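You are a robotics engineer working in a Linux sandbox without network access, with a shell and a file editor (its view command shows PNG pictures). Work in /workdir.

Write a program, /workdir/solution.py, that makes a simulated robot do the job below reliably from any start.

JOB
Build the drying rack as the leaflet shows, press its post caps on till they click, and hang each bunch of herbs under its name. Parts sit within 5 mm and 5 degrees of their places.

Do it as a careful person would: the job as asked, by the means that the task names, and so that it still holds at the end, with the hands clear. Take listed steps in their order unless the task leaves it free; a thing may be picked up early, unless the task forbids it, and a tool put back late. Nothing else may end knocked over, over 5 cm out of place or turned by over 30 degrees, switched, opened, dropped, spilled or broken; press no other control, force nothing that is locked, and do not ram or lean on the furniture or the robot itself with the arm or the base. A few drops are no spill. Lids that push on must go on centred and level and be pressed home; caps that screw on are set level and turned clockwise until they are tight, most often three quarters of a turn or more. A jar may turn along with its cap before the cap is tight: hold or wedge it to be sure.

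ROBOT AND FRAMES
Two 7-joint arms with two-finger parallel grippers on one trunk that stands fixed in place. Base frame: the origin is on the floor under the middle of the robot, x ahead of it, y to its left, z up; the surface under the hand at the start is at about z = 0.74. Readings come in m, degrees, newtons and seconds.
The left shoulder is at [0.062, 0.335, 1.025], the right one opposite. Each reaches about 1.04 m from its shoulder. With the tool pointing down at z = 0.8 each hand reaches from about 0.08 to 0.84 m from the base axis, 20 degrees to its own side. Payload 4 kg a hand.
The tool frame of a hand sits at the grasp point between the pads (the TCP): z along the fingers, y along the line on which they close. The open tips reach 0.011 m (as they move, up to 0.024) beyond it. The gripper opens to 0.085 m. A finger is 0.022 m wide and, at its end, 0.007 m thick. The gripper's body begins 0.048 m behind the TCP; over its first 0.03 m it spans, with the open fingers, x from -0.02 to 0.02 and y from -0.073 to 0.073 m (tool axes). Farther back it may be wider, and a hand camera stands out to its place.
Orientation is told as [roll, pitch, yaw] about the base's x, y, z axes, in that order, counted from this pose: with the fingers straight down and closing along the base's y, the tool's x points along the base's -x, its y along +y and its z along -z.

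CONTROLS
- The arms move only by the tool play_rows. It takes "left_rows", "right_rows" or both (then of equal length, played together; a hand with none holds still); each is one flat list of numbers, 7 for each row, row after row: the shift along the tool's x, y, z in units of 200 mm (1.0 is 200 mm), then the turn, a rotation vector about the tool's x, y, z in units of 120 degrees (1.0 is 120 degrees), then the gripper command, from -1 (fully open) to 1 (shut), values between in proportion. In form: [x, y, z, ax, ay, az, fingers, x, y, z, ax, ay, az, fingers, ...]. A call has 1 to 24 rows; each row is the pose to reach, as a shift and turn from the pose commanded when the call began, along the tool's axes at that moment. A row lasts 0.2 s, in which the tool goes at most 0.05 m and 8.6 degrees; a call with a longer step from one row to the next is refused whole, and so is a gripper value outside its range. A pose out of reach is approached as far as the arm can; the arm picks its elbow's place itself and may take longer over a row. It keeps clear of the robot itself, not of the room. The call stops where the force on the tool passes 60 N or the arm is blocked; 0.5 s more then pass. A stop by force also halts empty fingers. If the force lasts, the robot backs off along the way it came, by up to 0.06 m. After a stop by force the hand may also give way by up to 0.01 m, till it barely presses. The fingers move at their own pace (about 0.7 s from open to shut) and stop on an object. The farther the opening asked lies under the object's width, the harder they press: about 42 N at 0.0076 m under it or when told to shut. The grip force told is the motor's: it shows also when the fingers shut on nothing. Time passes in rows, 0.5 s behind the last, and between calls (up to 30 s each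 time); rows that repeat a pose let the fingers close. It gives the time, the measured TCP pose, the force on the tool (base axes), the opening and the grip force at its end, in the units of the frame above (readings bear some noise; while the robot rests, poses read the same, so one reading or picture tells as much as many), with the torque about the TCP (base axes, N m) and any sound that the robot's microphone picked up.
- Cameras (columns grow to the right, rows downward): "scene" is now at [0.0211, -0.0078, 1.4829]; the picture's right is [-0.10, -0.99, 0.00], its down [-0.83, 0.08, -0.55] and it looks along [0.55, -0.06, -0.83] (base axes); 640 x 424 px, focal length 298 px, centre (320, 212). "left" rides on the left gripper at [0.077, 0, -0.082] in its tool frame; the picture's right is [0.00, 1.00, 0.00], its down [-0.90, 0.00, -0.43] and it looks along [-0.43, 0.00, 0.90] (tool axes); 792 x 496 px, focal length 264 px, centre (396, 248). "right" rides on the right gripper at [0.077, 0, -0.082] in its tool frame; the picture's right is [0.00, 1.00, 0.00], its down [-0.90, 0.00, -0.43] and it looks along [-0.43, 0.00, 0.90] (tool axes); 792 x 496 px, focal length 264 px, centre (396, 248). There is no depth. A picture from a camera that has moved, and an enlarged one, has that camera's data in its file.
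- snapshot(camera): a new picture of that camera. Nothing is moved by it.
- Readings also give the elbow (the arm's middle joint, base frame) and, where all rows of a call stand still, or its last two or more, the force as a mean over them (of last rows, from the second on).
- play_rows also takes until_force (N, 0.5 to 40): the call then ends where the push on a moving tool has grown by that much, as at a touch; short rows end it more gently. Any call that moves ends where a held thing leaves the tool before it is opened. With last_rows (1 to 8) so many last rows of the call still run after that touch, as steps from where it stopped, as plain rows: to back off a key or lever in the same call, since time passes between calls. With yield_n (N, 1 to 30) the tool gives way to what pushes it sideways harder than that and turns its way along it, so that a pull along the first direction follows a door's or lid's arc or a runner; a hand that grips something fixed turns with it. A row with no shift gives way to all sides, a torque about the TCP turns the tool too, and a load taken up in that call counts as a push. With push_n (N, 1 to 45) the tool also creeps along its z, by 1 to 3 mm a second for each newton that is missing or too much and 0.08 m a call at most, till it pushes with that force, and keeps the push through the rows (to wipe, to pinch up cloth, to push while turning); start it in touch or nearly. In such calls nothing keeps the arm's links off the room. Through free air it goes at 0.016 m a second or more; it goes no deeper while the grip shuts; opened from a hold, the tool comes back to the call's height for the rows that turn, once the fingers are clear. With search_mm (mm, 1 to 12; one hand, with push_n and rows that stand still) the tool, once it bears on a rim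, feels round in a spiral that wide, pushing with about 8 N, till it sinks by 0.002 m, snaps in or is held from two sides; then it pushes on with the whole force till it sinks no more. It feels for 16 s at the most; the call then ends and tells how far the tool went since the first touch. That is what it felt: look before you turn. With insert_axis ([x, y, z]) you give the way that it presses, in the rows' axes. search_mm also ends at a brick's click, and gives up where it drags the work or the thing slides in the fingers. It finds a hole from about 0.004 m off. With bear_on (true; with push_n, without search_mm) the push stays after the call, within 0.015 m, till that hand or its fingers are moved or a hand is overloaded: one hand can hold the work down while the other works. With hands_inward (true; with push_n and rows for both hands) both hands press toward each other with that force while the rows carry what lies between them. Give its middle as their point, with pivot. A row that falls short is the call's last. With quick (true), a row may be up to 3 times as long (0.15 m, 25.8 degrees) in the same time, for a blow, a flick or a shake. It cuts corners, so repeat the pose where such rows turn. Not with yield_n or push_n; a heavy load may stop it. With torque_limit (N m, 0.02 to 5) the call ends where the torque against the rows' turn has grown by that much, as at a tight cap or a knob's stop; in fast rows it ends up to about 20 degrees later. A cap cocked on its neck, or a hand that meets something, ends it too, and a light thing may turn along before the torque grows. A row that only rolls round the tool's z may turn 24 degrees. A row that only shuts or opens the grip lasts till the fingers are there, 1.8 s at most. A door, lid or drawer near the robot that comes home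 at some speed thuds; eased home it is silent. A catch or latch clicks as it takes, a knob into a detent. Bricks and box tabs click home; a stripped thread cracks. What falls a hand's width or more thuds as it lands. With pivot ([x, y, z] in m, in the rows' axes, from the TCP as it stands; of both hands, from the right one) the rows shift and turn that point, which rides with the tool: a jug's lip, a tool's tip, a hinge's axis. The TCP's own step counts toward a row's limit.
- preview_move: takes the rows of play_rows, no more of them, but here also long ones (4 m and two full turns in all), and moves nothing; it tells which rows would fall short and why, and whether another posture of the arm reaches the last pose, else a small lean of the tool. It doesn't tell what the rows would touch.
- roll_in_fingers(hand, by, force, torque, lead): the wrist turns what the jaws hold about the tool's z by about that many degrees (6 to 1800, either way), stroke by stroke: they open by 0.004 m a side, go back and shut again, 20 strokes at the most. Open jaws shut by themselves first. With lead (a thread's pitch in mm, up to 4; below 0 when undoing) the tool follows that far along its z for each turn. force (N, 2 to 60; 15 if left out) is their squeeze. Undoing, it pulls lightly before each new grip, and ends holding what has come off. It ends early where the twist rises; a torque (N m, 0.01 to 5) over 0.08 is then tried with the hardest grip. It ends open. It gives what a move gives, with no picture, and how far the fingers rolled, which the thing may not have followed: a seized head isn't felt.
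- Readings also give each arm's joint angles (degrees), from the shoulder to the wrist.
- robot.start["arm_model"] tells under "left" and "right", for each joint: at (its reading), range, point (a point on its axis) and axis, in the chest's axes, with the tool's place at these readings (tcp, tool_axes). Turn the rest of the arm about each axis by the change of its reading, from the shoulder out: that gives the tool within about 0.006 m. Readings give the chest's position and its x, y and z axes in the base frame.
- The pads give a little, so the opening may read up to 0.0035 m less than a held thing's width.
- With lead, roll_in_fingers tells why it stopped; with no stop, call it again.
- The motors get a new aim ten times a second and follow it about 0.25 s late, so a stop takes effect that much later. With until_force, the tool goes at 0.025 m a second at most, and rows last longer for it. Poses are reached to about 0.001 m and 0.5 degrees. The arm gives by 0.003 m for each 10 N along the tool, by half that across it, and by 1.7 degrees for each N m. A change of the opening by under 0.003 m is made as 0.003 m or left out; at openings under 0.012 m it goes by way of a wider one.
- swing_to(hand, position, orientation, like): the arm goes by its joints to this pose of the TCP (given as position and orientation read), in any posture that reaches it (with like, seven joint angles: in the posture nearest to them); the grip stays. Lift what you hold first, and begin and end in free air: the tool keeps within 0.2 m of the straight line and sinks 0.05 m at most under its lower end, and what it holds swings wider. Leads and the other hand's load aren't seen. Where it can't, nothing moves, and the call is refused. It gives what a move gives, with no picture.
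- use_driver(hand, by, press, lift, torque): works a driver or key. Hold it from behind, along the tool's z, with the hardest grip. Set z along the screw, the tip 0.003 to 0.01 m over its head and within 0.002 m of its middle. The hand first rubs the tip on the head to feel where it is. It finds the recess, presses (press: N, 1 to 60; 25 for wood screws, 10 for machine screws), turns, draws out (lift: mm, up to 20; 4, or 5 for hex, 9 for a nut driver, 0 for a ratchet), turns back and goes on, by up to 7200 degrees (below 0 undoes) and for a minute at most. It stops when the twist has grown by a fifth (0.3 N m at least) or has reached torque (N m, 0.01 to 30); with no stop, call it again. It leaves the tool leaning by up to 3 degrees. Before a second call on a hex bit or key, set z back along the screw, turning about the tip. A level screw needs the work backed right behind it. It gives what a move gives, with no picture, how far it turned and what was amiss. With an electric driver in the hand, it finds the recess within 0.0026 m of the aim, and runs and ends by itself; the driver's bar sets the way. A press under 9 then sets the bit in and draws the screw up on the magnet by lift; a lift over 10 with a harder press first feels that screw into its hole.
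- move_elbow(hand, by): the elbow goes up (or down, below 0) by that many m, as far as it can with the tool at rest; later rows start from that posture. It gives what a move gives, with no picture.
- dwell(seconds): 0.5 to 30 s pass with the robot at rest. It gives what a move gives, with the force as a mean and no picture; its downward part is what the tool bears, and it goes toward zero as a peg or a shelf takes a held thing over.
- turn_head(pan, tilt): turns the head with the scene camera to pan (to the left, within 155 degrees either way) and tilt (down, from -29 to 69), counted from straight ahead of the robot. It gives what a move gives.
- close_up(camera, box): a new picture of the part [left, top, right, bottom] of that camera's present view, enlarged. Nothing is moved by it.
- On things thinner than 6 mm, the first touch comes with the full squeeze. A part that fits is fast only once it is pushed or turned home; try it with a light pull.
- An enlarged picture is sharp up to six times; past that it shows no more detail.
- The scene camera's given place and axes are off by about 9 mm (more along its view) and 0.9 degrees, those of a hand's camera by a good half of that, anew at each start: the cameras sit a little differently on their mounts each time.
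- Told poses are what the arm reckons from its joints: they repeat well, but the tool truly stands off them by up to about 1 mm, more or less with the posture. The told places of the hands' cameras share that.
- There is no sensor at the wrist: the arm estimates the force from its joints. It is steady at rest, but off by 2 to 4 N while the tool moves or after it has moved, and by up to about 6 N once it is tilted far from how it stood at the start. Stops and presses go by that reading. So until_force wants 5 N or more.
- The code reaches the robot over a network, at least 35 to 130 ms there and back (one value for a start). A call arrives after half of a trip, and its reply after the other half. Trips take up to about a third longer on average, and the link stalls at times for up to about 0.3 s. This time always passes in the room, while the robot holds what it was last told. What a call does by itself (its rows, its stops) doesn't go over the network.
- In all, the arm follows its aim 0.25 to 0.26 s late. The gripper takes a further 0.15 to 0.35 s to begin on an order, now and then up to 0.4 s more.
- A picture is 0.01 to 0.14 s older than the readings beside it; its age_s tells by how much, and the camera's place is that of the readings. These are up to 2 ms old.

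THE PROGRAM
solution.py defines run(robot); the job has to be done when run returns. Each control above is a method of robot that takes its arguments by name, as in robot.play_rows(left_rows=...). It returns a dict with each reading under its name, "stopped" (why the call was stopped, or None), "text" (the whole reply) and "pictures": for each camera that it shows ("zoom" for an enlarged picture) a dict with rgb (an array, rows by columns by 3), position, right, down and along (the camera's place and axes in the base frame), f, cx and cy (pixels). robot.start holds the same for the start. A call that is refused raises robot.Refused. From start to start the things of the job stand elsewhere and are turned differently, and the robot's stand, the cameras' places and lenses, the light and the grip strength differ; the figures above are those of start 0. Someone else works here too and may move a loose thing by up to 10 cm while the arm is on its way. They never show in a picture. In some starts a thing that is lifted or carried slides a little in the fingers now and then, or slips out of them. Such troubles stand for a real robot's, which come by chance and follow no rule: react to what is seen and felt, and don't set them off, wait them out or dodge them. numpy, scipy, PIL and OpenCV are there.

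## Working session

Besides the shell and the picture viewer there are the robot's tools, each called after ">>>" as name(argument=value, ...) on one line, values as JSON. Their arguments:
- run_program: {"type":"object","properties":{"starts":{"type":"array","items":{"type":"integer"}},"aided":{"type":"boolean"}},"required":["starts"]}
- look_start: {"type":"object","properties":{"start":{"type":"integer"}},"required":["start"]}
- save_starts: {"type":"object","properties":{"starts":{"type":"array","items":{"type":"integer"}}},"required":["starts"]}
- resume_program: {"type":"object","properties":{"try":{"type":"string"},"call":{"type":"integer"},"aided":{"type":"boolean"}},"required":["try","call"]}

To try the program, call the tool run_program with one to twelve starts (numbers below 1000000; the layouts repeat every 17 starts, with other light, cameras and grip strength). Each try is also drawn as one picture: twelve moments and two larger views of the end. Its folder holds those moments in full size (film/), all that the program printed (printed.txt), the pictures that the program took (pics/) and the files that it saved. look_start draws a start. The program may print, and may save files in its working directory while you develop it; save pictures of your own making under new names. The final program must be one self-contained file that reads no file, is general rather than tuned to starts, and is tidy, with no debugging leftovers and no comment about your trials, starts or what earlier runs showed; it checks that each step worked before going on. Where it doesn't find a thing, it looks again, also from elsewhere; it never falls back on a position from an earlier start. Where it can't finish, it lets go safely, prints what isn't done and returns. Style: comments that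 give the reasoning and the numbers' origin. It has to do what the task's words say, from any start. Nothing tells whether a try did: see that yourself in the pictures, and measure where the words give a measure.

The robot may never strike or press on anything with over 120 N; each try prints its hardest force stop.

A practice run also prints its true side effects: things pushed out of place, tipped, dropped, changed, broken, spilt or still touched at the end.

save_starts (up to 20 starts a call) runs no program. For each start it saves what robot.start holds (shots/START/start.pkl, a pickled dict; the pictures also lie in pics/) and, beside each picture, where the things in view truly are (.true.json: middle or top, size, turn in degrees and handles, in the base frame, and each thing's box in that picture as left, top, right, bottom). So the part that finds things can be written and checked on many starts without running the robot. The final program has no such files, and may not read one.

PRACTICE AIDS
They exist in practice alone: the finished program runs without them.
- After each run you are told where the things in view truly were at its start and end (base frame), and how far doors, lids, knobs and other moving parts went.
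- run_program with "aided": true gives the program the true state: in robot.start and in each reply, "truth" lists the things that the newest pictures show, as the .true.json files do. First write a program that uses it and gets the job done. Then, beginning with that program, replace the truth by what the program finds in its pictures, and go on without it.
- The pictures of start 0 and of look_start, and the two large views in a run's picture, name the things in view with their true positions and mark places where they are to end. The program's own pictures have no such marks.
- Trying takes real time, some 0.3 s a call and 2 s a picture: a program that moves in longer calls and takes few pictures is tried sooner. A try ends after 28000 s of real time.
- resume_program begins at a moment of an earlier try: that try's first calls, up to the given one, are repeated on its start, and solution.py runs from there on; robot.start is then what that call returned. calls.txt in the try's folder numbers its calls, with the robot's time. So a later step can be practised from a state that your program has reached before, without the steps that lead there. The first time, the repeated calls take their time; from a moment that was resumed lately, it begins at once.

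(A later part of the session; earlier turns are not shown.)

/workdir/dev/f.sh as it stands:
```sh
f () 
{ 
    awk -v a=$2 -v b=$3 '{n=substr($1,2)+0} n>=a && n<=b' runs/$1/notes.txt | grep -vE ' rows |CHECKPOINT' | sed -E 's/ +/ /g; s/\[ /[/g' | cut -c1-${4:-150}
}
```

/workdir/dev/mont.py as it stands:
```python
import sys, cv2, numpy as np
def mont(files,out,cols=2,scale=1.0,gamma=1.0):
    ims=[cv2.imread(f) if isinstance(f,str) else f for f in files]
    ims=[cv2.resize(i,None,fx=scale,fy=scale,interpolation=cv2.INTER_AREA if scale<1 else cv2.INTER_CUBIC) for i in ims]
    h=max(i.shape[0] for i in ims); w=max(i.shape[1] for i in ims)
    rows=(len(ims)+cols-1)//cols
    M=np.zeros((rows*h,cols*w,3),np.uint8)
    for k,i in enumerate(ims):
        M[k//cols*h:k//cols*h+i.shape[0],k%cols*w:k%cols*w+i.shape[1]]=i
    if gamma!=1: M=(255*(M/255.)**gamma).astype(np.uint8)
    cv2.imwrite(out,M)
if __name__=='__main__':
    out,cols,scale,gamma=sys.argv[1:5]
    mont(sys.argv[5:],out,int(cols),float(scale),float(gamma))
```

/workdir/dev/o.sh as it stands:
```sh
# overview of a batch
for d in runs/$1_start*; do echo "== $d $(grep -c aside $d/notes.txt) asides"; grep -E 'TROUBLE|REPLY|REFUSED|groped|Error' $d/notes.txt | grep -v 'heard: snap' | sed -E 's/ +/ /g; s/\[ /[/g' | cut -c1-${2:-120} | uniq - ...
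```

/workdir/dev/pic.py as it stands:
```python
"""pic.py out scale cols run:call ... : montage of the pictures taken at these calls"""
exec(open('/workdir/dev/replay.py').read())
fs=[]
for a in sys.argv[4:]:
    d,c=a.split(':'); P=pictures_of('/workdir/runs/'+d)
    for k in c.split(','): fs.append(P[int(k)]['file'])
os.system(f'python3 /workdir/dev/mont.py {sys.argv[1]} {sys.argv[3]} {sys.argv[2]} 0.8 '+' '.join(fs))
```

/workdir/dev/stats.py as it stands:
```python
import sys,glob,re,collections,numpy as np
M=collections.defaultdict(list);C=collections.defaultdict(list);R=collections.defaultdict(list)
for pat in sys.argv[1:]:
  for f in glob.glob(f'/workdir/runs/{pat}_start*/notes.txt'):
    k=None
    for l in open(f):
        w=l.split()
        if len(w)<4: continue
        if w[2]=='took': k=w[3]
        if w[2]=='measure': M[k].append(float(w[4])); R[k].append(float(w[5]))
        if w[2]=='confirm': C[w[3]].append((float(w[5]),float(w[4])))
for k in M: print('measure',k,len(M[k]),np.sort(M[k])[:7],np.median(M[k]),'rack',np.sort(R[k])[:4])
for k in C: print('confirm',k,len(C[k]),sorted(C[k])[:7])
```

>>> run_program(starts=[50,39,34,40,42,47,48,36])

```text
start 50: the program ran to its end; ended at 1332 s after 744 calls; force stops 0; side effects: none; picture: runs/023_start50/film.png
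truly, at the start (base frame, m): rack base middle [0.849, -0.039, 0.757], turned -166.0 degrees; rack post middle [0.431, -0.09, 0.75], turned 91.0 degrees; drying screen middle [0.584, 0.196, 0.748], turned 1.0 degrees; wooden key middle [0.463, -0.478, 0.746], turned 129.0 degrees; wooden key middle [0.582, -0.586, 0.746], turned 14.0 degrees; rack post middle [0.482, -0.094, 0.75], turned 92.0 degrees; drying screen middle [0.605, 0.309, 0.748], turned 0.0 degrees; wooden key middle [0.596, -0.45, 0.746], turned -140.0 degrees; wooden key middle [0.708, -0.529, 0.746], turned 141.0 degrees; lavender bunch middle [0.708, -0.323, 0.752], turned -84.0 degrees; marigold bunch middle [0.522, -0.273, 0.752], turned -88.0 degrees; mint bunch middle [0.722, -0.432, 0.752], turned -92.0 degrees; rose bunch middle [0.562, -0.374, 0.752], turned -93.0 degrees; chamomile bunch middle [0.667, -0.261, 0.752], turned -91.0 degrees; cornflower bunch middle [0.521, -0.322, 0.752], turned -90.0 degrees; peg rail middle [0.606, -0.032, 0.749], turned -85.0 degrees
truly, at the end (base frame, m): rack base middle [0.635, -0.031, 0.757], turned -97.0 degrees; rack post middle [0.618, -0.165, 0.879], turned 83.0 degrees; drying screen middle [0.635, -0.03, 0.81], turned -97.0 degrees; wooden key middle [0.614, -0.164, 0.796], turned -97.0 degrees; wooden key middle [0.613, -0.164, 0.838], turned -97.0 degrees; rack post middle [0.651, 0.103, 0.879], turned 83.0 degrees; drying screen middle [0.636, -0.03, 0.852], turned -97.0 degrees; wooden key middle [0.646, 0.104, 0.796], turned -97.0 degrees; wooden key middle [0.646, 0.104, 0.838], turned -97.0 degrees; lavender bunch middle [0.619, 0.069, 0.94], turned -97.0 degrees; marigold bunch middle [0.614, 0.031, 0.94], turned -97.0 degrees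; mint bunch middle [0.608, -0.008, 0.94], turned -97.0 degrees; rose bunch middle [0.603, -0.047, 0.94], turned -96.0 degrees; chamomile bunch middle [0.599, -0.085, 0.94], turned -97.0 degrees; cornflower bunch middle [0.593, -0.124, 0.94], turned -96.0 degrees; peg rail middle [0.616, -0.028, 0.994], turned -97.0 degrees
The rack is built and the herbs are hung.
real 2035 cpu 234 calls 744 {'t': 1332.4, 'pics': 262, 'base': 0, 'troubles': 3}

start 39: the program ran to its end; ended at 412 s after 185 calls; force stops 0; side effects: none; picture: runs/023_start39/film.png
truly, at the start (base frame, m): rack base middle [0.794, 0.055, 0.757], turned -81.0 degrees; rack post middle [0.497, 0.096, 0.75], turned 90.0 degrees; drying screen middle [0.683, 0.297, 0.748], turned 1.0 degrees; wooden key middle [0.644, -0.309, 0.746], turned -155.0 degrees; wooden key middle [0.587, -0.453, 0.746], turned -8.0 degrees; rack post middle [0.548, 0.023, 0.75], turned 95.0 degrees; drying screen middle [0.663, 0.413, 0.748], turned 0.0 degrees; wooden key middle [0.837, -0.387, 0.746], turned -78.0 degrees; wooden key middle [0.741, -0.394, 0.746], turned -86.0 degrees; lavender bunch middle [0.772, -0.228, 0.752], turned -84.0 degrees; marigold bunch middle [0.555, -0.171, 0.752], turned -87.0 degrees; mint bunch middle [0.76, -0.282, 0.752], turned -90.0 degrees; rose bunch middle [0.542, -0.322, 0.752], turned -119.0 degrees; chamomile bunch middle [0.724, -0.166, 0.752], turned -94.0 degrees; cornflower bunch middle [0.595, -0.229, 0.752], turned -84.0 degrees; peg rail middle [0.641, 0.032, 0.749], turned -90.0 degrees
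truly, at the end (base frame, m): rack base middle [0.723, 0.059, 0.757], turned -86.0 degrees; rack post middle [0.732, -0.076, 0.879], turned 94.0 degrees; drying screen middle [0.683, 0.297, 0.748], turned 1.0 degrees; wooden key middle [0.709, 0.193, 0.796], turned -85.0 degrees; wooden key middle [0.587, -0.453, 0.746], turned -8.0 degrees; rack post middle [0.714, 0.194, 0.879], turned 94.0 degrees; drying screen middle [0.663, 0.413, 0.748], turned 0.0 degrees; wooden key middle [0.837, -0.387, 0.746], turned -78.0 degrees; wooden key middle [0.727, -0.076, 0.796], turned -86.0 degrees; lavender bunch middle [0.772, -0.228, 0.752], turned -84.0 degrees; marigold bunch middle [0.555, -0.171, 0.752], turned -87.0 degrees; mint bunch middle [0.76, -0.282, 0.752], turned -90.0 degrees; rose bunch middle [0.542, -0.322, 0.752], turned -119.0 degrees; chamomile bunch middle [0.724, -0.166, 0.752], turned -94.0 degrees; cornflower bunch middle [0.595, -0.229, 0.752], turned -84.0 degrees; peg rail middle [0.591, 0.543, 0.749], turned -150.0 degrees
real 1068 cpu 462 calls 185 {'t': 411.1, 'pics': 69, 'base': 0, 'troubles': 11}

start 34: the program ran to its end; ended at 1301 s after 726 calls; force stops 0; side effects: none; picture: runs/023_start34/film.png
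truly, at the start (base frame, m): rack base middle [0.608, -0.067, 0.757], turned -91.0 degrees; rack post middle [0.352, -0.06, 0.75], turned 87.0 degrees; drying screen middle [0.541, 0.175, 0.748], turned 5.0 degrees; wooden key middle [0.467, -0.579, 0.746], turned 83.0 degrees; wooden key middle [0.61, -0.456, 0.746], turned -162.0 degrees; rack post middle [0.412, -0.048, 0.75], turned 91.0 degrees; drying screen middle [0.652, 0.336, 0.748], turned 2.0 degrees; wooden key middle [0.394, -0.484, 0.746], turned -128.0 degrees; wooden key middle [0.472, -0.478, 0.746], turned 12.0 degrees; lavender bunch middle [0.569, -0.331, 0.752], turned -89.0 degrees; marigold bunch middle [0.441, -0.266, 0.752], turned -86.0 degrees; mint bunch middle [0.568, -0.383, 0.752], turned -92.0 degrees; rose bunch middle [0.385, -0.387, 0.752], turned -83.0 degrees; chamomile bunch middle [0.585, -0.272, 0.752], turned -96.0 degrees; cornflower bunch middle [0.417, -0.327, 0.752], turned -86.0 degrees; peg rail middle [0.485, -0.069, 0.749], turned -96.0 degrees
truly, at the end (base frame, m): rack base middle [0.608, -0.067, 0.757], turned -91.0 degrees; rack post middle [0.606, -0.201, 0.879], turned 89.0 degrees; drying screen middle [0.608, -0.066, 0.852], turned -91.0 degrees; wooden key middle [0.606, 0.069, 0.838], turned -91.0 degrees; wooden key middle [0.606, 0.068, 0.796], turned -91.0 degrees; rack post middle [0.61, 0.069, 0.879], turned 89.0 degrees; drying screen middle [0.607, -0.066, 0.81], turned -91.0 degrees; wooden key middle [0.601, -0.201, 0.838], turned -91.0 degrees; wooden key middle [0.601, -0.201, 0.796], turned -91.0 degrees; lavender bunch middle [0.581, 0.032, 0.94], turned -91.0 degrees; marigold bunch middle [0.581, -0.007, 0.94], turned -91.0 degrees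; mint bunch middle [0.579, -0.046, 0.94], turned -91.0 degrees; rose bunch middle [0.58, -0.085, 0.94], turned -90.0 degrees; chamomile bunch middle [0.578, -0.124, 0.94], turned -90.0 degrees; cornflower bunch middle [0.577, -0.163, 0.94], turned -90.0 degrees; peg rail middle [0.589, -0.066, 0.994], turned -91.0 degrees
The rack is built and the herbs are hung.
real 2068 cpu 310 calls 726 {'t': 1301.3, 'pics': 257, 'base': 0, 'troubles': 4}

start 40: the program ran to its end; ended at 1149 s after 626 calls; force stops 0; side effects: none; picture: runs/023_start40/film.png
truly, at the start (base frame, m): rack base middle [0.616, -0.056, 0.757], turned -102.0 degrees; rack post middle [0.324, -0.044, 0.75], turned 89.0 degrees; drying screen middle [0.553, 0.183, 0.748], turned -1.0 degrees; wooden key middle [0.36, -0.526, 0.746], turned -131.0 degrees; wooden key middle [0.458, -0.489, 0.746], turned -179.0 degrees; rack post middle [0.405, -0.038, 0.75], turned 82.0 degrees; drying screen middle [0.706, 0.33, 0.748], turned -8.0 degrees; wooden key middle [0.497, -0.585, 0.746], turned -139.0 degrees; wooden key middle [0.565, -0.538, 0.746], turned -8.0 degrees; lavender bunch middle [0.63, -0.332, 0.752], turned -89.0 degrees; marigold bunch middle [0.447, -0.25, 0.752], turned -90.0 degrees; mint bunch middle [0.564, -0.423, 0.752], turned -118.0 degrees; rose bunch middle [0.39, -0.4, 0.752], turned -75.0 degrees; chamomile bunch middle [0.639, -0.275, 0.752], turned -92.0 degrees; cornflower bunch middle [0.399, -0.304, 0.752], turned -86.0 degrees; peg rail middle [0.481, -0.05, 0.749], turned -90.0 degrees
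truly, at the end (base frame, m): rack base middle [0.618, -0.056, 0.757], turned -103.0 degrees; rack post middle [0.588, -0.187, 0.879], turned 78.0 degrees; drying screen middle [0.619, -0.055, 0.81], turned -103.0 degrees; wooden key middle [0.584, -0.186, 0.838], turned -102.0 degrees; wooden key middle [0.642, 0.077, 0.796], turned -102.0 degrees; rack post middle [0.647, 0.076, 0.879], turned 78.0 degrees; drying screen middle [0.617, -0.056, 0.852], turned -102.0 degrees; wooden key middle [0.583, -0.186, 0.796], turned -102.0 degrees; wooden key middle [0.642, 0.077, 0.838], turned -103.0 degrees; lavender bunch middle [0.611, 0.046, 0.94], turned -103.0 degrees; marigold bunch middle [0.601, 0.008, 0.94], turned -103.0 degrees; mint bunch middle [0.594, -0.03, 0.94], turned -103.0 degrees; rose bunch middle [0.585, -0.068, 0.94], turned -103.0 degrees; chamomile bunch middle [0.577, -0.107, 0.94], turned -103.0 degrees; cornflower bunch middle [0.571, -0.145, 0.94], turned -103.0 degrees; peg rail middle [0.599, -0.052, 0.994], turned -103.0 degrees
solution.py:1647: UserWarning: Gimbal lock detected. Setting third angle to zero since it is not possible to uniquely determine all angles.
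  hand.travel(poses, self.bench.obstacles(arm=hand.other))
The rack is built and the herbs are hung.
real 1782 cpu 214 calls 626 {'t': 1148.9, 'pics': 238, 'base': 0, 'troubles': 1}

start 42: the program ran to its end; ended at 1199 s after 642 calls; force stops 0; side effects: none; picture: runs/023_start42/film.png
truly, at the start (base frame, m): rack base middle [0.577, 0.044, 0.757], turned -96.0 degrees; rack post middle [0.295, 0.066, 0.75], turned 99.0 degrees; drying screen middle [0.524, 0.283, 0.748], turned -1.0 degrees; wooden key middle [0.329, -0.485, 0.746], turned -154.0 degrees; wooden key middle [0.272, -0.163, 0.746], turned 53.0 degrees; rack post middle [0.353, 0.05, 0.75], turned 90.0 degrees; drying screen middle [0.458, 0.448, 0.748], turned -2.0 degrees; wooden key middle [0.383, -0.415, 0.746], turned -101.0 degrees; wooden key middle [0.565, -0.378, 0.746], turned -110.0 degrees; lavender bunch middle [0.582, -0.22, 0.752], turned -85.0 degrees; marigold bunch middle [0.386, -0.161, 0.752], turned -90.0 degrees; mint bunch middle [0.565, -0.284, 0.752], turned -80.0 degrees; rose bunch middle [0.376, -0.287, 0.752], turned -79.0 degrees; chamomile bunch middle [0.549, -0.166, 0.752], turned -91.0 degrees; cornflower bunch middle [0.385, -0.219, 0.752], turned -90.0 degrees; peg rail middle [0.428, 0.034, 0.749], turned -93.0 degrees
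truly, at the end (base frame, m): rack base middle [0.578, 0.043, 0.757], turned -95.0 degrees; rack post middle [0.565, -0.091, 0.879], turned 85.0 degrees; drying screen middle [0.576, 0.044, 0.852], turned -95.0 degrees; wooden key middle [0.586, 0.179, 0.838], turned -95.0 degrees; wooden key middle [0.56, -0.091, 0.796], turned -96.0 degrees; rack post middle [0.59, 0.178, 0.879], turned 85.0 degrees; drying screen middle [0.577, 0.044, 0.81], turned -96.0 degrees; wooden key middle [0.56, -0.09, 0.838], turned -95.0 degrees; wooden key middle [0.586, 0.178, 0.796], turned -95.0 degrees; lavender bunch middle [0.559, 0.143, 0.94], turned -95.0 degrees; marigold bunch middle [0.555, 0.104, 0.94], turned -95.0 degrees; mint bunch middle [0.551, 0.065, 0.94], turned -95.0 degrees; rose bunch middle [0.547, 0.027, 0.94], turned -95.0 degrees; chamomile bunch middle [0.542, -0.012, 0.94], turned -95.0 degrees; cornflower bunch middle [0.538, -0.051, 0.94], turned -94.0 degrees; peg rail middle [0.559, 0.045, 0.994], turned -95.0 degrees
The rack is built and the herbs are hung.
real 1963 cpu 338 calls 642 {'t': 1199.1, 'pics': 241, 'base': 0}

start 47: the program ran to its end; ended at 1296 s after 708 calls; force stops 0; side effects: none; picture: runs/023_start47/film.png
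truly, at the start (base frame, m): rack base middle [0.693, 0.032, 0.757], turned -91.0 degrees; rack post middle [0.452, 0.041, 0.75], turned 92.0 degrees; drying screen middle [0.608, 0.284, 0.748], turned 6.0 degrees; wooden key middle [0.438, -0.294, 0.746], turned 7.0 degrees; wooden key middle [0.793, -0.114, 0.746], turned 174.0 degrees; rack post middle [0.503, 0.065, 0.75], turned 90.0 degrees; drying screen middle [0.573, 0.449, 0.748], turned -6.0 degrees; wooden key middle [0.473, -0.432, 0.746], turned 133.0 degrees; wooden key middle [0.778, -0.439, 0.746], turned 116.0 degrees; lavender bunch middle [0.703, -0.214, 0.752], turned -94.0 degrees; marigold bunch middle [0.52, -0.144, 0.752], turned -86.0 degrees; mint bunch middle [0.737, -0.293, 0.752], turned -75.0 degrees; rose bunch middle [0.569, -0.338, 0.752], turned -105.0 degrees; chamomile bunch middle [0.686, -0.16, 0.752], turned -90.0 degrees; cornflower bunch middle [0.553, -0.259, 0.752], turned -92.0 degrees; peg rail middle [0.569, 0.049, 0.749], turned -94.0 degrees
truly, at the end (base frame, m): rack base middle [0.626, 0.041, 0.757], turned -91.0 degrees; rack post middle [0.623, -0.094, 0.879], turned 89.0 degrees; drying screen middle [0.627, 0.041, 0.852], turned 89.0 degrees; wooden key middle [0.619, -0.094, 0.796], turned -91.0 degrees; wooden key middle [0.619, -0.094, 0.838], turned -91.0 degrees; rack post middle [0.629, 0.176, 0.879], turned 89.0 degrees; drying screen middle [0.627, 0.042, 0.81], turned -91.0 degrees; wooden key middle [0.624, 0.176, 0.796], turned -91.0 degrees; wooden key middle [0.624, 0.176, 0.838], turned -91.0 degrees; lavender bunch middle [0.599, 0.139, 0.94], turned -91.0 degrees; marigold bunch middle [0.598, 0.1, 0.94], turned -91.0 degrees; mint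 bunch middle [0.598, 0.061, 0.94], turned -91.0 degrees; rose bunch middle [0.598, 0.022, 0.94], turned -91.0 degrees; chamomile bunch middle [0.596, -0.017, 0.94], turned -91.0 degrees; cornflower bunch middle [0.597, -0.056, 0.94], turned -91.0 degrees; peg rail middle [0.608, 0.041, 0.994], turned -91.0 degrees
The rack is built and the herbs are hung.
real 1969 cpu 169 calls 708 {'t': 1295.6, 'pics': 256, 'base': 0, 'troubles': 2}

start 48: the program ran to its end; ended at 1333 s after 743 calls; force stops 0; side effects: none; picture: runs/023_start48/film.png
truly, at the start (base frame, m): rack base middle [0.712, 0.048, 0.757], turned -101.0 degrees; rack post middle [0.455, 0.029, 0.75], turned 90.0 degrees; drying screen middle [0.63, 0.298, 0.748], turned 1.0 degrees; wooden key middle [0.601, -0.343, 0.746], turned -82.0 degrees; wooden key middle [0.765, -0.377, 0.746], turned -155.0 degrees; rack post middle [0.499, 0.034, 0.75], turned 89.0 degrees; drying screen middle [0.69, 0.429, 0.748], turned -2.0 degrees; wooden key middle [0.749, -0.479, 0.746], turned -118.0 degrees; wooden key middle [0.502, -0.405, 0.746], turned -57.0 degrees; lavender bunch middle [0.665, -0.218, 0.752], turned -88.0 degrees; marigold bunch middle [0.504, -0.149, 0.752], turned -91.0 degrees; mint bunch middle [0.666, -0.282, 0.752], turned -100.0 degrees; rose bunch middle [0.52, -0.285, 0.752], turned -89.0 degrees; chamomile bunch middle [0.695, -0.159, 0.752], turned -96.0 degrees; cornflower bunch middle [0.482, -0.213, 0.752], turned -101.0 degrees; peg rail middle [0.573, 0.051, 0.749], turned -88.0 degrees
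truly, at the end (base frame, m): rack base middle [0.616, 0.049, 0.757], turned -96.0 degrees; rack post middle [0.601, -0.086, 0.879], turned -96.0 degrees; drying screen middle [0.617, 0.049, 0.852], turned 84.0 degrees; wooden key middle [0.625, 0.184, 0.838], turned -96.0 degrees; wooden key middle [0.625, 0.183, 0.796], turned -95.0 degrees; rack post middle [0.63, 0.183, 0.879], turned 84.0 degrees; drying screen middle [0.616, 0.049, 0.81], turned -96.0 degrees; wooden key middle [0.597, -0.085, 0.796], turned -96.0 degrees; wooden key middle [0.597, -0.086, 0.838], turned -96.0 degrees; lavender bunch middle [0.598, 0.148, 0.94], turned -96.0 degrees; marigold bunch middle [0.594, 0.11, 0.94], turned -96.0 degrees; mint bunch middle [0.589, 0.071, 0.94], turned -96.0 degrees; rose bunch middle [0.585, 0.032, 0.94], turned -96.0 degrees; chamomile bunch middle [0.581, -0.007, 0.94], turned -96.0 degrees; cornflower bunch middle [0.576, -0.046, 0.94], turned -95.0 degrees; peg rail middle [0.597, 0.05, 0.994], turned -96.0 degrees
The rack is built and the herbs are hung.
real 2045 cpu 180 calls 743 {'t': 1332.8, 'pics': 262, 'base': 0, 'troubles': 8}

start 36: the program ran to its end; ended at 1398 s after 729 calls; force stops 0; side effects: none; picture: runs/023_start36/film.png
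truly, at the start (base frame, m): rack base middle [0.672, 0.048, 0.757], turned -90.0 degrees; rack post middle [0.382, 0.009, 0.75], turned 90.0 degrees; drying screen middle [0.532, 0.289, 0.748], turned 2.0 degrees; wooden key middle [0.752, -0.463, 0.746], turned 46.0 degrees; wooden key middle [0.623, -0.397, 0.746], turned -63.0 degrees; rack post middle [0.456, 0.082, 0.75], turned 90.0 degrees; drying screen middle [0.55, 0.408, 0.748], turned -1.0 degrees; wooden key middle [0.512, -0.456, 0.746], turned -27.0 degrees; wooden key middle [0.444, -0.369, 0.746], turned -5.0 degrees; lavender bunch middle [0.624, -0.222, 0.752], turned -86.0 degrees; marigold bunch middle [0.458, -0.167, 0.752], turned -87.0 degrees; mint bunch middle [0.67, -0.298, 0.752], turned -69.0 degrees; rose bunch middle [0.476, -0.297, 0.752], turned -95.0 degrees; chamomile bunch middle [0.625, -0.156, 0.752], turned -91.0 degrees; cornflower bunch middle [0.469, -0.224, 0.752], turned -88.0 degrees; peg rail middle [0.54, 0.031, 0.749], turned -96.0 degrees
truly, at the end (base frame, m): rack base middle [0.631, 0.039, 0.757], turned -91.0 degrees; rack post middle [0.628, -0.096, 0.879], turned 89.0 degrees; drying screen middle [0.631, 0.04, 0.852], turned -91.0 degrees; wooden key middle [0.623, -0.095, 0.838], turned -91.0 degrees; wooden key middle [0.629, 0.175, 0.838], turned -91.0 degrees; rack post middle [0.633, 0.174, 0.879], turned 89.0 degrees; drying screen middle [0.632, 0.039, 0.81], turned -91.0 degrees; wooden key middle [0.623, -0.096, 0.796], turned -90.0 degrees; wooden key middle [0.629, 0.174, 0.796], turned -89.0 degrees; lavender bunch middle [0.605, 0.137, 0.94], turned -91.0 degrees; marigold bunch middle [0.603, 0.098, 0.94], turned -91.0 degrees; mint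 bunch middle [0.603, 0.059, 0.94], turned -91.0 degrees; rose bunch middle [0.602, 0.02, 0.94], turned -91.0 degrees; chamomile bunch middle [0.603, -0.019, 0.94], turned -90.0 degrees; cornflower bunch middle [0.6, -0.057, 0.94], turned -91.0 degrees; peg rail middle [0.612, 0.04, 0.994], turned -91.0 degrees
The rack is built and the herbs are hung.
real 2286 cpu 408 calls 729 {'t': 1398.3, 'pics': 259, 'base': 0, 'troubles': 1}
```

```bash
cd /workdir; bash dev/o.sh 023 150; for d in runs/023_*; do echo $d $(grep -c 'heard: snap' $d/notes.txt); done; python3 dev/stats.py 023
```

```text
== runs/023_start34 4 asides
1 [134 269s] REPLY stopped in row 6 (right hand): the held thing left the tool; the commanded pose is now the measured one
1 [134 269s] TROUBLE the key slipped out of the right hand
3 [272 524s] TROUBLE the left arm finds no way
== runs/023_start36 5 asides
1 [51 122s] TROUBLE the bunch is not where it lay
== runs/023_start39 1 asides
1 [64 169s] TROUBLE the rack has been moved
10 [185 411s] TROUBLE no hand can get at the lower screen
== runs/023_start40 1 asides
1 [256 485s] TROUBLE the rack has been moved
== runs/023_start42 1 asides
== runs/023_start47 3 asides
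1 [370 710s] REPLY stopped in row 4 (left hand): the held thing left the tool; the commanded pose is now the measured one
1 [370 710s] TROUBLE the rail slipped out of the left hand
1 [381 727s] TROUBLE the rail is not where it lay
== runs/023_start48 4 asides
1 [48 114s] REPLY stopped in row 6 (right hand): the held thing left the tool; the commanded pose is now the measured one
1 [48 114s] TROUBLE the post slipped out of the right hand
1 [100 212s] TROUBLE the post is not where it lay
2 [120 256s] TROUBLE the post can't be made out in the fingers
2 [139 300s] TROUBLE the post is not where it lay
2 [665 1178s] TROUBLE the right arm finds no way
== runs/023_start50 5 asides
1 [274 523s] TROUBLE the key is not where it lay
1 [302 576s] REPLY stopped in row 7 (right hand): the held thing left the tool; the commanded pose is now the measured one
1 [302 576s] TROUBLE the key slipped out of the right hand
1 [431 792s] TROUBLE the cap does not lie as it seemed to
runs/023_start34 2
runs/023_start36 2
runs/023_start39 0
runs/023_start40 2
runs/023_start42 2
runs/023_start47 2
runs/023_start48 2
runs/023_start50 2
measure post 73 [0.17 0.2  0.76 0.8  0.8  0.8  0.82] 0.89 rack [0.39 0.41 0.41 0.41]
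measure key 131 [0.63 0.64 0.67 0.68 0.68 0.68 0.68] 0.79 rack [0.46 0.47 0.47 0.48]
measure screen 71 [0.63 0.63 0.64 0.64 0.65 0.65 0.65] 0.72 rack [0.6  0.62 0.63 0.64]
measure rail 31 [0.72 0.72 0.73 0.73 0.73 0.74 0.74] 0.76 rack [0.66 0.66 0.7  0.71]
measure cap 45 [0.68 0.69 0.69 0.69 0.7  0.71 0.71] 0.75 rack [0.72 0.73 0.75 0.75]
measure bunch 176 [0.45 0.46 0.48 0.49 0.51 0.59 0.59] 0.71 rack [0.58 0.58 0.58 0.59]
confirm rail 36 [(0.24, 0.2), (0.79, 0.85), (0.84, 0.88), (0.86, 0.86), (0.86, 0.86), (0.87, 0.88), (0.87, 0.88)]
confirm base 10 [(0.74, 0.87), (0.76, 0.88), (0.76, 0.88), (0.78, 0.86), (0.79, 0.89), (0.8, 0.0), (0.8, 0.9)]
confirm post 40 [(0.24, 0.31), (0.37, 0.68), (0.42, 0.5), (0.49, 0.72), (0.55, 0.72), (0.56, 0.73), (0.58, 0.54)]
confirm key 90 [(0.0, 0.0), (0.71, 0.85), (0.74, 0.87), (0.74, 0.87), (0.75, 0.87), (0.76, 0.88), (0.76, 0.88)]
confirm screen 28 [(0.71, 0.84), (0.74, 0.85), (0.77, 0.0), (0.77, 0.0), (0.77, 0.79), (0.79, 0.89), (0.79, 0.9)]
confirm cap 38 [(0.64, 0.79), (0.67, 0.84), (0.71, 0.85), (0.71, 0.85), (0.72, 0.82), (0.72, 0.83), (0.72, 0.85)]
confirm bunch 98 [(0.42, 0.62), (0.57, 0.78), (0.67, 0.72), (0.68, 0.79), (0.68, 0.84), (0.68, 0.84), (0.69, 0.73)]
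```

```bash
cd /workdir && . dev/f.sh; f 023_start39 0 400 170 | grep -vE "measure|aim|pushed|reach" | tail -62
```

```text
[13 23s] rail [0.85 0.85 0.85]
[13 23s] post [0.73 0.71 0.37 0.28]
[13 23s] bunch [0.84 0.83 0.81 0.8 0.78 0.72 0.04 0.03]
[13 23s] key [0.89 0.89 0.89 0.84 0.19 0.17]
[13 23s] cap [0.94 0.83 0.39 0.32]
[13 23s] camera right [-4.54 0.63 -11.77 0.52 -0.19 -0.52] [0.74 0.68 0.77 0.89 0.75 0.79]
[13 23s] camera left [1.79 0.13 -7.68 0.51 0.73 -0.47] [0.74 0.68 0.77 0.89 0.75 0.79]
[17 52s] lettering 1.16
[17 52s] path 19 [0.63 0.03] -86.18 ['rail']
[20 58s] confirm rail 0.96 0.96 245 [-0.33 -0.6 -0.01 0.01 -0.1 -0.01] [0.96]
[23 64s] took rail 24.1 18.6 [1.7 0.1 0. ]
[24 64s] confirm rail 0.89 0.89 183 [-0.03 -0.88 -0.11 0.05 0.06 0.03] [0.89]
[25 67s] path 19 [0.63 0.03] -86.18 []
[29 79s] confirm base 0.86 0.78 214 [-0.61 -0.21 -0.13 -0.02 0.05 0.05] [0.78]
[32 86s] took base 44.0 24.0 [2.1 -0.8 0.4]
[33 86s] confirm base 0.91 0.82 153 [0.1 0.3 0.19 -0.04 -0.02 0.02] [0.82]
[41 107s] rack 0 0.86 198 [-0.32 2.07 -1.57 0.11 -0.11 -0.13]
[41 107s] fill the left post right 3.35 [0.55 0.02 0.75]
[44 115s] confirm post 0.99 1.0 56 [-0.1 -0.22 -0.21 -0.06 0. 0. ] [1.]
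[47 122s] took post 20.0 23.6 [1.4 -1.8 0.6]
[48 122s] confirm post 0.96 0.94 52 [-0.11 -0.38 0.2 -0.11 0.01 0. ] [0.94]
[49 124s] aside rail 58 4.36 [0.59 0.54 0.75]
[57 146s] confirm rail 0.94 0.94 238 [0.27 1.42 -0.01 0.01 -0.02 -0.19] [0.94]
[63 169s] watch 70 [-0.2 0.94 -0.29]
[64 169s] rack 0 0.14 184 [-0.29 -1.36 0.02 -0.2 -0.02 0.58]
[64 169s] rack 0.02 0.27 158 [21.85 -20.29 0.13 -0.14 0.01 0.29]
[64 169s] rack 0.12 0.87 183 [-25.97 89.27 -0.18 -0.05 -0. 0.55]
[64 169s] TROUBLE the rack has been moved
[69 210s] watch 70 [-0.19 0.94 -0.28]
[70 210s] rack 0 0.85 184 [-0.35 -0.41 0.69 0.07 0.03 0.05]
[87 231s] holds the left post 0.93 194 0.72 [-0.26 -0.14 -0.62 -0.04 0.01 -0.13]
[87 231s] fill the right post right 2.99 [0.5 0.1 0.75]
[93 250s] confirm post 0.99 1.0 62 [-0.23 -0.4 -0.85 -0.01 0.01 -0. ] [1.]
[96 257s] took post 20.0 23.6 [1. 0.8 3.2]
[97 257s] confirm post 0.97 0.94 50 [-0.05 0.3 -0.02 -0.09 0. -0. ] [0.94]
[102 276s] watch 70 [0.31 0.91 -0.28]
[103 276s] rack 0 0.78 181 [1.16 0.01 -0.15 0.01 0.06 -0.05]
[120 296s] holds the right post 0.97 196 0.67 [-0.44 -0.03 -0.42 0.03 0.01 -0.2 ]
[120 296s] fill the lower left key right 2.29 [0.64 -0.31 0.75]
[126 315s] confirm key 0.98 0.95 125 [0.28 1.87 -0.25 -0.07 0.01 -0.6 ] [0.95]
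[129 322s] took key 20.0 23.6 [0.6 0.1 1.1]
[130 322s] confirm key 0.67 0.91 99 [0.07 1.56 0.03 -0.11 0.01 -0.65] [0.91]
[133 331s] watch 24 [0.94 0.18 -0.28]
[134 331s] rack 0 0.62 367 [2.21 1.72 -1.18 0.08 0.06 0.38]
[153 358s] holds the lower left key 0.84 199 0.91 [0.44 -1.09 -0.72 2.27 0.97 1.42]
[153 358s] fill the lower right key right 1.54 [0.74 -0.39 0.74]
[157 368s] confirm key 0.98 0.98 122 [0.06 1.65 -0.13 -0.04 -0.03 0.16] [0.98]
[160 374s] took key 20.0 24.1 [-0.1 -0.1 1.1]
[161 374s] confirm key 0.91 0.89 103 [-0.13 0.77 0.22 -0.07 0.01 -1.01] [0.89]
[164 384s] watch 23 [0.9 -0. -0.44]
[165 384s] rack 0 0.75 220 [0.36 -4.04 1.46 0.21 0.36 0.07]
[185 411s] holds the lower right key 0.85 146 0.87 [0.46 -0.97 -0.72 1.81 0.63 -0.26]
[185 411s] TROUBLE no hand can get at the lower screen
[185 411s] TROUBLE no hand can get at the lower screen
[185 411s] TROUBLE no hand can get at the lower screen
[185 411s] TROUBLE no hand can get at the lower screen
[185 411s] TROUBLE no hand can get at the lower screen
[185 411s] TROUBLE no hand can get at the lower screen
[185 411s] TROUBLE no hand can get at the lower screen
[185 411s] TROUBLE no hand can get at the lower screen
[185 411s] TROUBLE no hand can get at the lower screen
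[185 411s] TROUBLE no hand can get at the lower screen
```

```bash
cd /workdir && . dev/f.sh; f 023_start40 245 264 170; echo; f 023_start34 262 280 170; echo; f 023_start48 655 672 170; grep -h "rack 0.12" runs/0{19,20,23}_*/notes.txt | cut -c1-100
```

```text
[248 468s] confirm key 0.92 0.86 119 [0.71 2.29 0.74 0.01 -0.01 -0.11] [0.86]
[251 475s] took key 20.0 39.7 [-2.1 1.6 0.4]
[252 475s] confirm key 0.95 0.91 99 [0.19 2.63 0.13 -0.13 -0.03 0.01] [0.91]
[255 485s] watch 24 [0.9 0.01 -0.44]
[256 485s] rack 0 0.68 357 [-2.01 -8.78 -0.87 -0.02 0.12 -0.64]
[256 485s] TROUBLE the rack has been moved
[259 495s] watch 24 [0.89 0.46 -0.02]
[260 495s] rack 0 0.71 329 [4.28 1.79 -2.17 -0.14 -0.12 -0.28]
[262 495s] measure 2 0.91 0.94 193 [2.06 0.35 -2.89 0.5 0.78 0.56] [2.55 2.43 -0.93 0.03 -0.17 -0.2 ] [1.1 0.01 -0.06]

[263 502s] measure 2 0.8 0.89 185 [-0.08 0.11 0.07 0.2 0.01 -0.67] [-0.62 0.05 0.32 -0.03 -0.05 -0.01] [-0.13 0.35 1.88]
[263 502s] reach 35.0 33.03 [33.01 -1. -0.64]
[264 509s] pushed -2.0 -1.95 [-1.1 -0.4 4. ]
[266 509s] measure 2 0.68 0.55 124 [0.25 -0.06 -0.27 0.21 0.05 0.57] [-0.21 2.57 -1.06 -0.26 -0.05 0.02] [-0.14 0.37 1.82]
[266 509s] reach 0.0 0.56 [0.56 0.19 -1.37]
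[270 514s] holds the upper left key 0.85 201 0.89 [-0.03 -1.03 0.94 1.59 0.05 -0.96]
[270 514s] fill the upper right key left 6.07 [0.4 -0.48 0.75]
[272 524s] TROUBLE the left arm finds no way
[272 524s] fill the upper right key left 9.57 [0.4 -0.48 0.75]
[272 524s] TROUBLE the left arm finds no way
[272 524s] fill the upper right key left 13.07 [0.4 -0.48 0.75]
[272 524s] TROUBLE the left arm finds no way
[272 524s] aside key 1 3.04 [0.47 -0.49 0.75]
[276 533s] confirm key 0.92 0.84 147 [0.47 -0.58 -0.19 -0.01 0.02 0.11] [0.84]
[279 539s] took key 20.0 31.7 [1.3 0.8 2. ]
[280 539s] confirm key 0.89 0.78 131 [-0.62 -0.06 0.04 -0.01 -0.01 0.37] [0.78]

[656 1161s] holds the bunch for peg 4 0.62 154 0.88 [-0.23 -0.24 -0.47 -0.89 -0.85 0.09]
[656 1161s] fill the bunch for peg 5 right 4.91 [0.7 -0.16 0.75]
[660 1171s] confirm bunch 0.9 0.81 72 [0.47 5.37 -0.43 -2.5 2.04 -0.28] [0.81]
[663 1176s] took bunch 12.5 23.5 [1.5 -0.5 0.7]
[664 1176s] confirm bunch 0.94 0.9 70 [-0.24 -0.57 1.38 0.14 1.13 1.9 ] [0.9]
[665 1178s] TROUBLE the right arm finds no way
[665 1178s] TROUBLE the right arm finds no way
[665 1178s] aside bunch 3 4.66 [0.55 -0.15 0.75]
[672 1201s] confirm bunch 0.97 0.93 60 [0.01 1.97 -0.96 -0.85 -0.39 -0.26] [0.93]
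[672 1201s] fill the bunch for peg 5 left 2.97 [0.55 -0.16 0.76]
[627 1075s] rack 0.12 0.53 725 [-0.08 -0.51 -0.5   0.1   0.03 -0.05]
[662 1164s] rack 0.12 0.55 650 [ 0.14 -0.79 -0.21  0.18  0.06 -0.  ]
[481 853s] rack 0.12 0.55 876 [ 0.98  2.58 -0.12  0.27 -0.14 -0.17]
[664 1176s] rack 0.12 0.51 660 [-0.05  0.98  0.18 -0.01 -0.06 -0.33]
[730 1318s] rack 0.12 0.52 662 [-2.03 -1.74  0.49 -0.36  0.06 -0.09]
[601 988s] rack 0.12 0.54 773 [ 0.16 -1.65 -0.14  0.12  0.1  -0.1 ]
[484 871s] rack 0.12 0.51 783 [-1.36  1.28 -0.08 -0.12 -0.02 -0.31]
[549 940s] rack 0.12 0.55 732 [ 1.8   0.54 -0.63  0.12  0.02 -0.02]
[430 830s] rack 0.12 0.54 528 [ 1.34  2.97 -0.29  0.11  0.02 -0.1 ]
[514 1009s] rack 0.12 0.49 856 [-0.12  4.79 -1.22  0.37 -0.05  0.17]
[743 1443s] rack 0.12 0.52 650 [-0.26  0.44 -0.76 -0.2  -0.07 -0.17]
[469 838s] rack 0.12 0.46 723 [ 0.12  1.31  0.47 -0.1   0.01 -0.17]
[720 1258s] rack 0.12 0.48 887 [-0.1  -4.06  0.13 -0.08  0.03  0.18]
[530 966s] rack 0.12 0.53 767 [ 0.41  0.7  -0.02  0.06  0.13  0.  ]
[559 1038s] rack 0.12 0.52 707 [-1.52 -1.32 -0.27  0.04  0.13 -0.08]
[589 1117s] rack 0.12 0.49 632 [-0.91 -0.83 -0.45  0.08  0.06 -0.05]
[619 1194s] rack 0.12 0.53 555 [-1.4  -0.25 -0.77  0.01  0.09  0.13]
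[64 169s] rack 0.12 0.87 183 [-25.97  89.27  -0.18  -0.05  -0.     0.55]
[538 960s] rack 0.12 0.54 778 [ 1.07 -4.58  0.24 -0.32 -0.03 -0.18]
[208 413s] rack 0.12 0.54 330 [-1.31 -1.17  0.3   0.01  0.06 -0.18]
[429 804s] rack 0.12 0.55 717 [-0.55 -3.46 -0.22 -0.18 -0.05  0.3 ]
[640 1161s] rack 0.12 0.53 838 [ 2.66 -3.57 -1.37 -0.66 -0.06 -0.1 ]
[580 1030s] rack 0.12 0.55 815 [-1.9   0.29 -2.84  0.13  0.04  0.07]
```

```bash
cd /workdir && . dev/f.sh; f 023_start48 38 165 170 | grep -vE "aim|pushed|reach"
```

```text
[40 98s] rack 0 0.87 199 [-0.93 1.02 -0.26 0.02 -0.18 -0.02]
[40 98s] fill the left post right 3.2 [0.5 0.03 0.75]
[43 105s] confirm post 0.97 0.97 73 [-0.26 -0.31 -1.38 -0. 0.02 0.01] [0.97]
[46 112s] took post 20.0 32.8 [0.1 0.6 0.5]
[47 112s] confirm post 0.96 0.98 59 [0.37 0.08 2.09 -0.09 -0.02 0. ] [0.98]
[48 114s] REPLY stopped in row 6 (right hand): the held thing left the tool; the commanded pose is now the measured one
[48 114s] TROUBLE the post slipped out of the right hand
[51 117s] post [0.95 0.9 0.65 0.6 0.4 0.38]
[51 117s] fill the left post right 3.14 [0.5 0.03 0.75]
[54 123s] confirm post 0.97 0.97 70 [-0.29 -0.05 -1.39 -0.01 0.01 0.01] [0.97]
[57 130s] took post 20.0 32.6 [-1.5 1. 0.1]
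[58 130s] confirm post 0.93 0.9 59 [0.3 -0.11 2.22 -0.12 -0.01 0. ] [0.9]
[59 132s] aside rail 7 3.18 [0.49 0.49 0.75]
[67 152s] confirm rail 0.93 0.89 243 [0.72 0.29 -0.18 0.03 -0.04 0.23] [0.89]
[73 173s] watch 70 [-0.34 0.89 -0.29]
[74 173s] rack 0 0.82 163 [1.7 -1.46 1.06 0.04 0.02 0.12]
[76 173s] measure 2 0.9 0.52 88 [-0.07 -0.05 0.37 0.02 0.16 0.04] [-0.49 -1.8 0.78 -0.13 -0.01 -0.06] [1.12 0.8 0.34]
[79 177s] measure 2 0.92 0.54 109 [0.33 -0.02 0.34 0.29 -0.04 0.14] [0.42 -0.12 0.96 -0. 0.02 -0.13] [1.23 0.61 0.34]
[83 180s] measure 2 0.93 0.58 122 [0.01 -0. 0.22 -0.13 0.03 -0.06] [-0.12 0.04 0.04 0.08 -0.02 0.01] [1.34 0.5 0.46]
[87 185s] measure 2 0.92 0.61 140 [0.02 0.02 0.25 0.12 -0.04 0.02] [-0.14 0.15 -0.32 -0.04 -0.01 0.13] [1.46 0.33 0.5 ]
[90 190s] measure 2 0.93 0.62 178 [0.2 0.04 0.03 0.08 -0.01 -0.01] [0.2 0.07 -0.07 0.03 -0.02 0.08] [1.31 0.28 0.6 ]
[94 195s] holds the left post 0.91 196 0.66 [-0.6 -0.14 -0.62 -0.11 0.06 -0.41]
[94 195s] fill the right post right 2.25 [0.46 0.03 0.75]
[100 212s] confirm post 0.31 0.24 107 [-0.44 -4.6 269.39 -179.85 0.42 -0.21] [0.12 0.24]
[100 212s] TROUBLE the post is not where it lay
[103 216s] post [0.82 0.76 0.73 0.72]
[103 216s] fill the right post left 2.72 [0.45 0.25 0.75]
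[107 230s] confirm post 0.54 0.58 72 [-0.29 0.04 -0.02 -0.24 0.01 -0. ] [0.58 0.5 ]
[110 236s] took post 20.0 33.1 [1.4 2.2 -1. ]
[111 236s] confirm post 0.76 0.88 59 [-0.34 0.14 -0. 0.02 0.02 -0. ] [0.88]
[116 254s] watch 70 [0.15 0.95 -0.28]
[117 254s] rack 0 0.81 250 [0.38 0.83 0.01 -0.07 0.19 0.05]
[119 254s] measure 2 0.2 0.52 120 [-1.06 1.11 -1.66 -0.29 -9.62 0.38] [1.51 -0.11 -0.52 -0.05 0.04 0.13] [-0.48 0.35 0.05]
[120 256s] TROUBLE the post can't be made out in the fingers
[125 274s] watch 70 [0.15 0.95 -0.29]
[126 274s] rack 0 0.82 250 [0.61 1.07 0.03 -0.07 0.16 -0.01]
[128 274s] measure 2 0.17 0.41 113 [1.05 1.13 0.19 -0.5 -6.42 0.35] [1.18 0.14 -0.19 -0.03 0.04 0.14] [-0.43 0.46 -0.46]
[129 276s] TROUBLE the post can't be made out in the fingers
[129 276s] aside post 2 3.66 [0.44 0.17 0.75]
[131 285s] swing left 3 [22.9 48.1 10.6 68.5 -58.1 68.3 -74.6] to [44.87 52.96 -0.1 87.88 31. 76.6 -152.4 ] 0.8
[139 300s] confirm post 0.5 0.42 74 [-0.27 -0.13 -0. 0.48 0.01 0. ] [0.42 0.37]
[139 300s] TROUBLE the post is not where it lay
[142 304s] post [0.74 0.71]
[142 304s] fill the right post left 3.18 [0.44 0.25 0.75]
[142 304s] swing left 2 [33.5 27.7 -8. 86. 16.4 77.2 -135.6] to [-36.01 45.17 -13.13 111.01 -39.14 53.6 147.1 ] 0.27
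[150 326s] confirm post 0.72 0.49 72 [-0.22 0.41 0. 0.37 0.01 -0. ] [0.49 0.53]
[153 332s] took post 20.0 26.4 [2.4 1.6 0.2]
[154 332s] confirm post 0.68 0.37 59 [-0.3 -0.15 -0.01 0.18 0.01 0. ] [0.37 0.42]
[156 336s] TROUBLE the post is not where it lay
[159 339s] post [0.75 0.73 0.33 0.32]
[159 339s] fill the right post left 2.38 [0.44 0.28 0.75]
[162 344s] confirm post 0.72 0.55 74 [-0.07 0.11 0.83 0.12 0. -0. ] [0.55 0.46]
[165 351s] took post 20.0 33.3 [1.4 1.3 -1.4]
```

```bash
cd /workdir && . dev/f.sh; f 023_start48 165 200 170 | grep -vE "aim|pushed|reach" | head -12; python3 dev/pic.py pics/m.png 0.8 2 023_start48:100,103,107,142,150,159
```

```text
[165 351s] took post 20.0 33.3 [1.4 1.3 -1.4]
[166 351s] confirm post 0.73 0.56 57 [-0.21 0.7 0.75 0.47 0.02 -0. ] [0.56 0.34]
[171 369s] watch 70 [0.15 0.95 -0.28]
[172 369s] rack 0 0.82 249 [0.74 1.07 -0.2 -0.06 0.15 0.01]
[174 369s] measure 2 0.8 0.53 114 [8.87 0.94 -5.33 1.09 -5.47 0.62] [0.65 -0.14 -0.66 0.01 0.03 0.07] [-0.23 -0.18 -0.78]
[179 374s] measure 2 0.94 0.61 117 [0.13 0.11 -0.28 -0.41 -0.03 -0.42] [0.3 0.08 0.3 -0.03 0.02 -0.1 ] [-0.48 -0.01 -0.85]
[185 381s] measure 2 0.94 0.6 138 [-0.23 0.01 0.02 0.14 0.05 0.06] [-0.14 -0.01 -0. -0.07 -0.03 0.11] [-0.64 -0.11 -0.89]
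[188 386s] measure 2 0.95 0.64 159 [0.01 0.13 0.25 -0.21 -0.06 -0.32] [0.04 0.08 -0.17 0.02 0.05 -0.03] [-0.73 -0.12 -0.89]
[192 390s] holds the right post 0.97 204 0.68 [0.15 0.16 -0.79 0. 0.07 0.28]
[192 390s] fill the lower left key right 2.01 [0.77 -0.38 0.75]
[196 400s] confirm key 0.94 0.88 130 [0.63 0.97 -0.37 -0. -0.01 -0.09] [0.88]
[199 407s] took key 20.0 33.2 [-0.3 -3.2 0.3]
```

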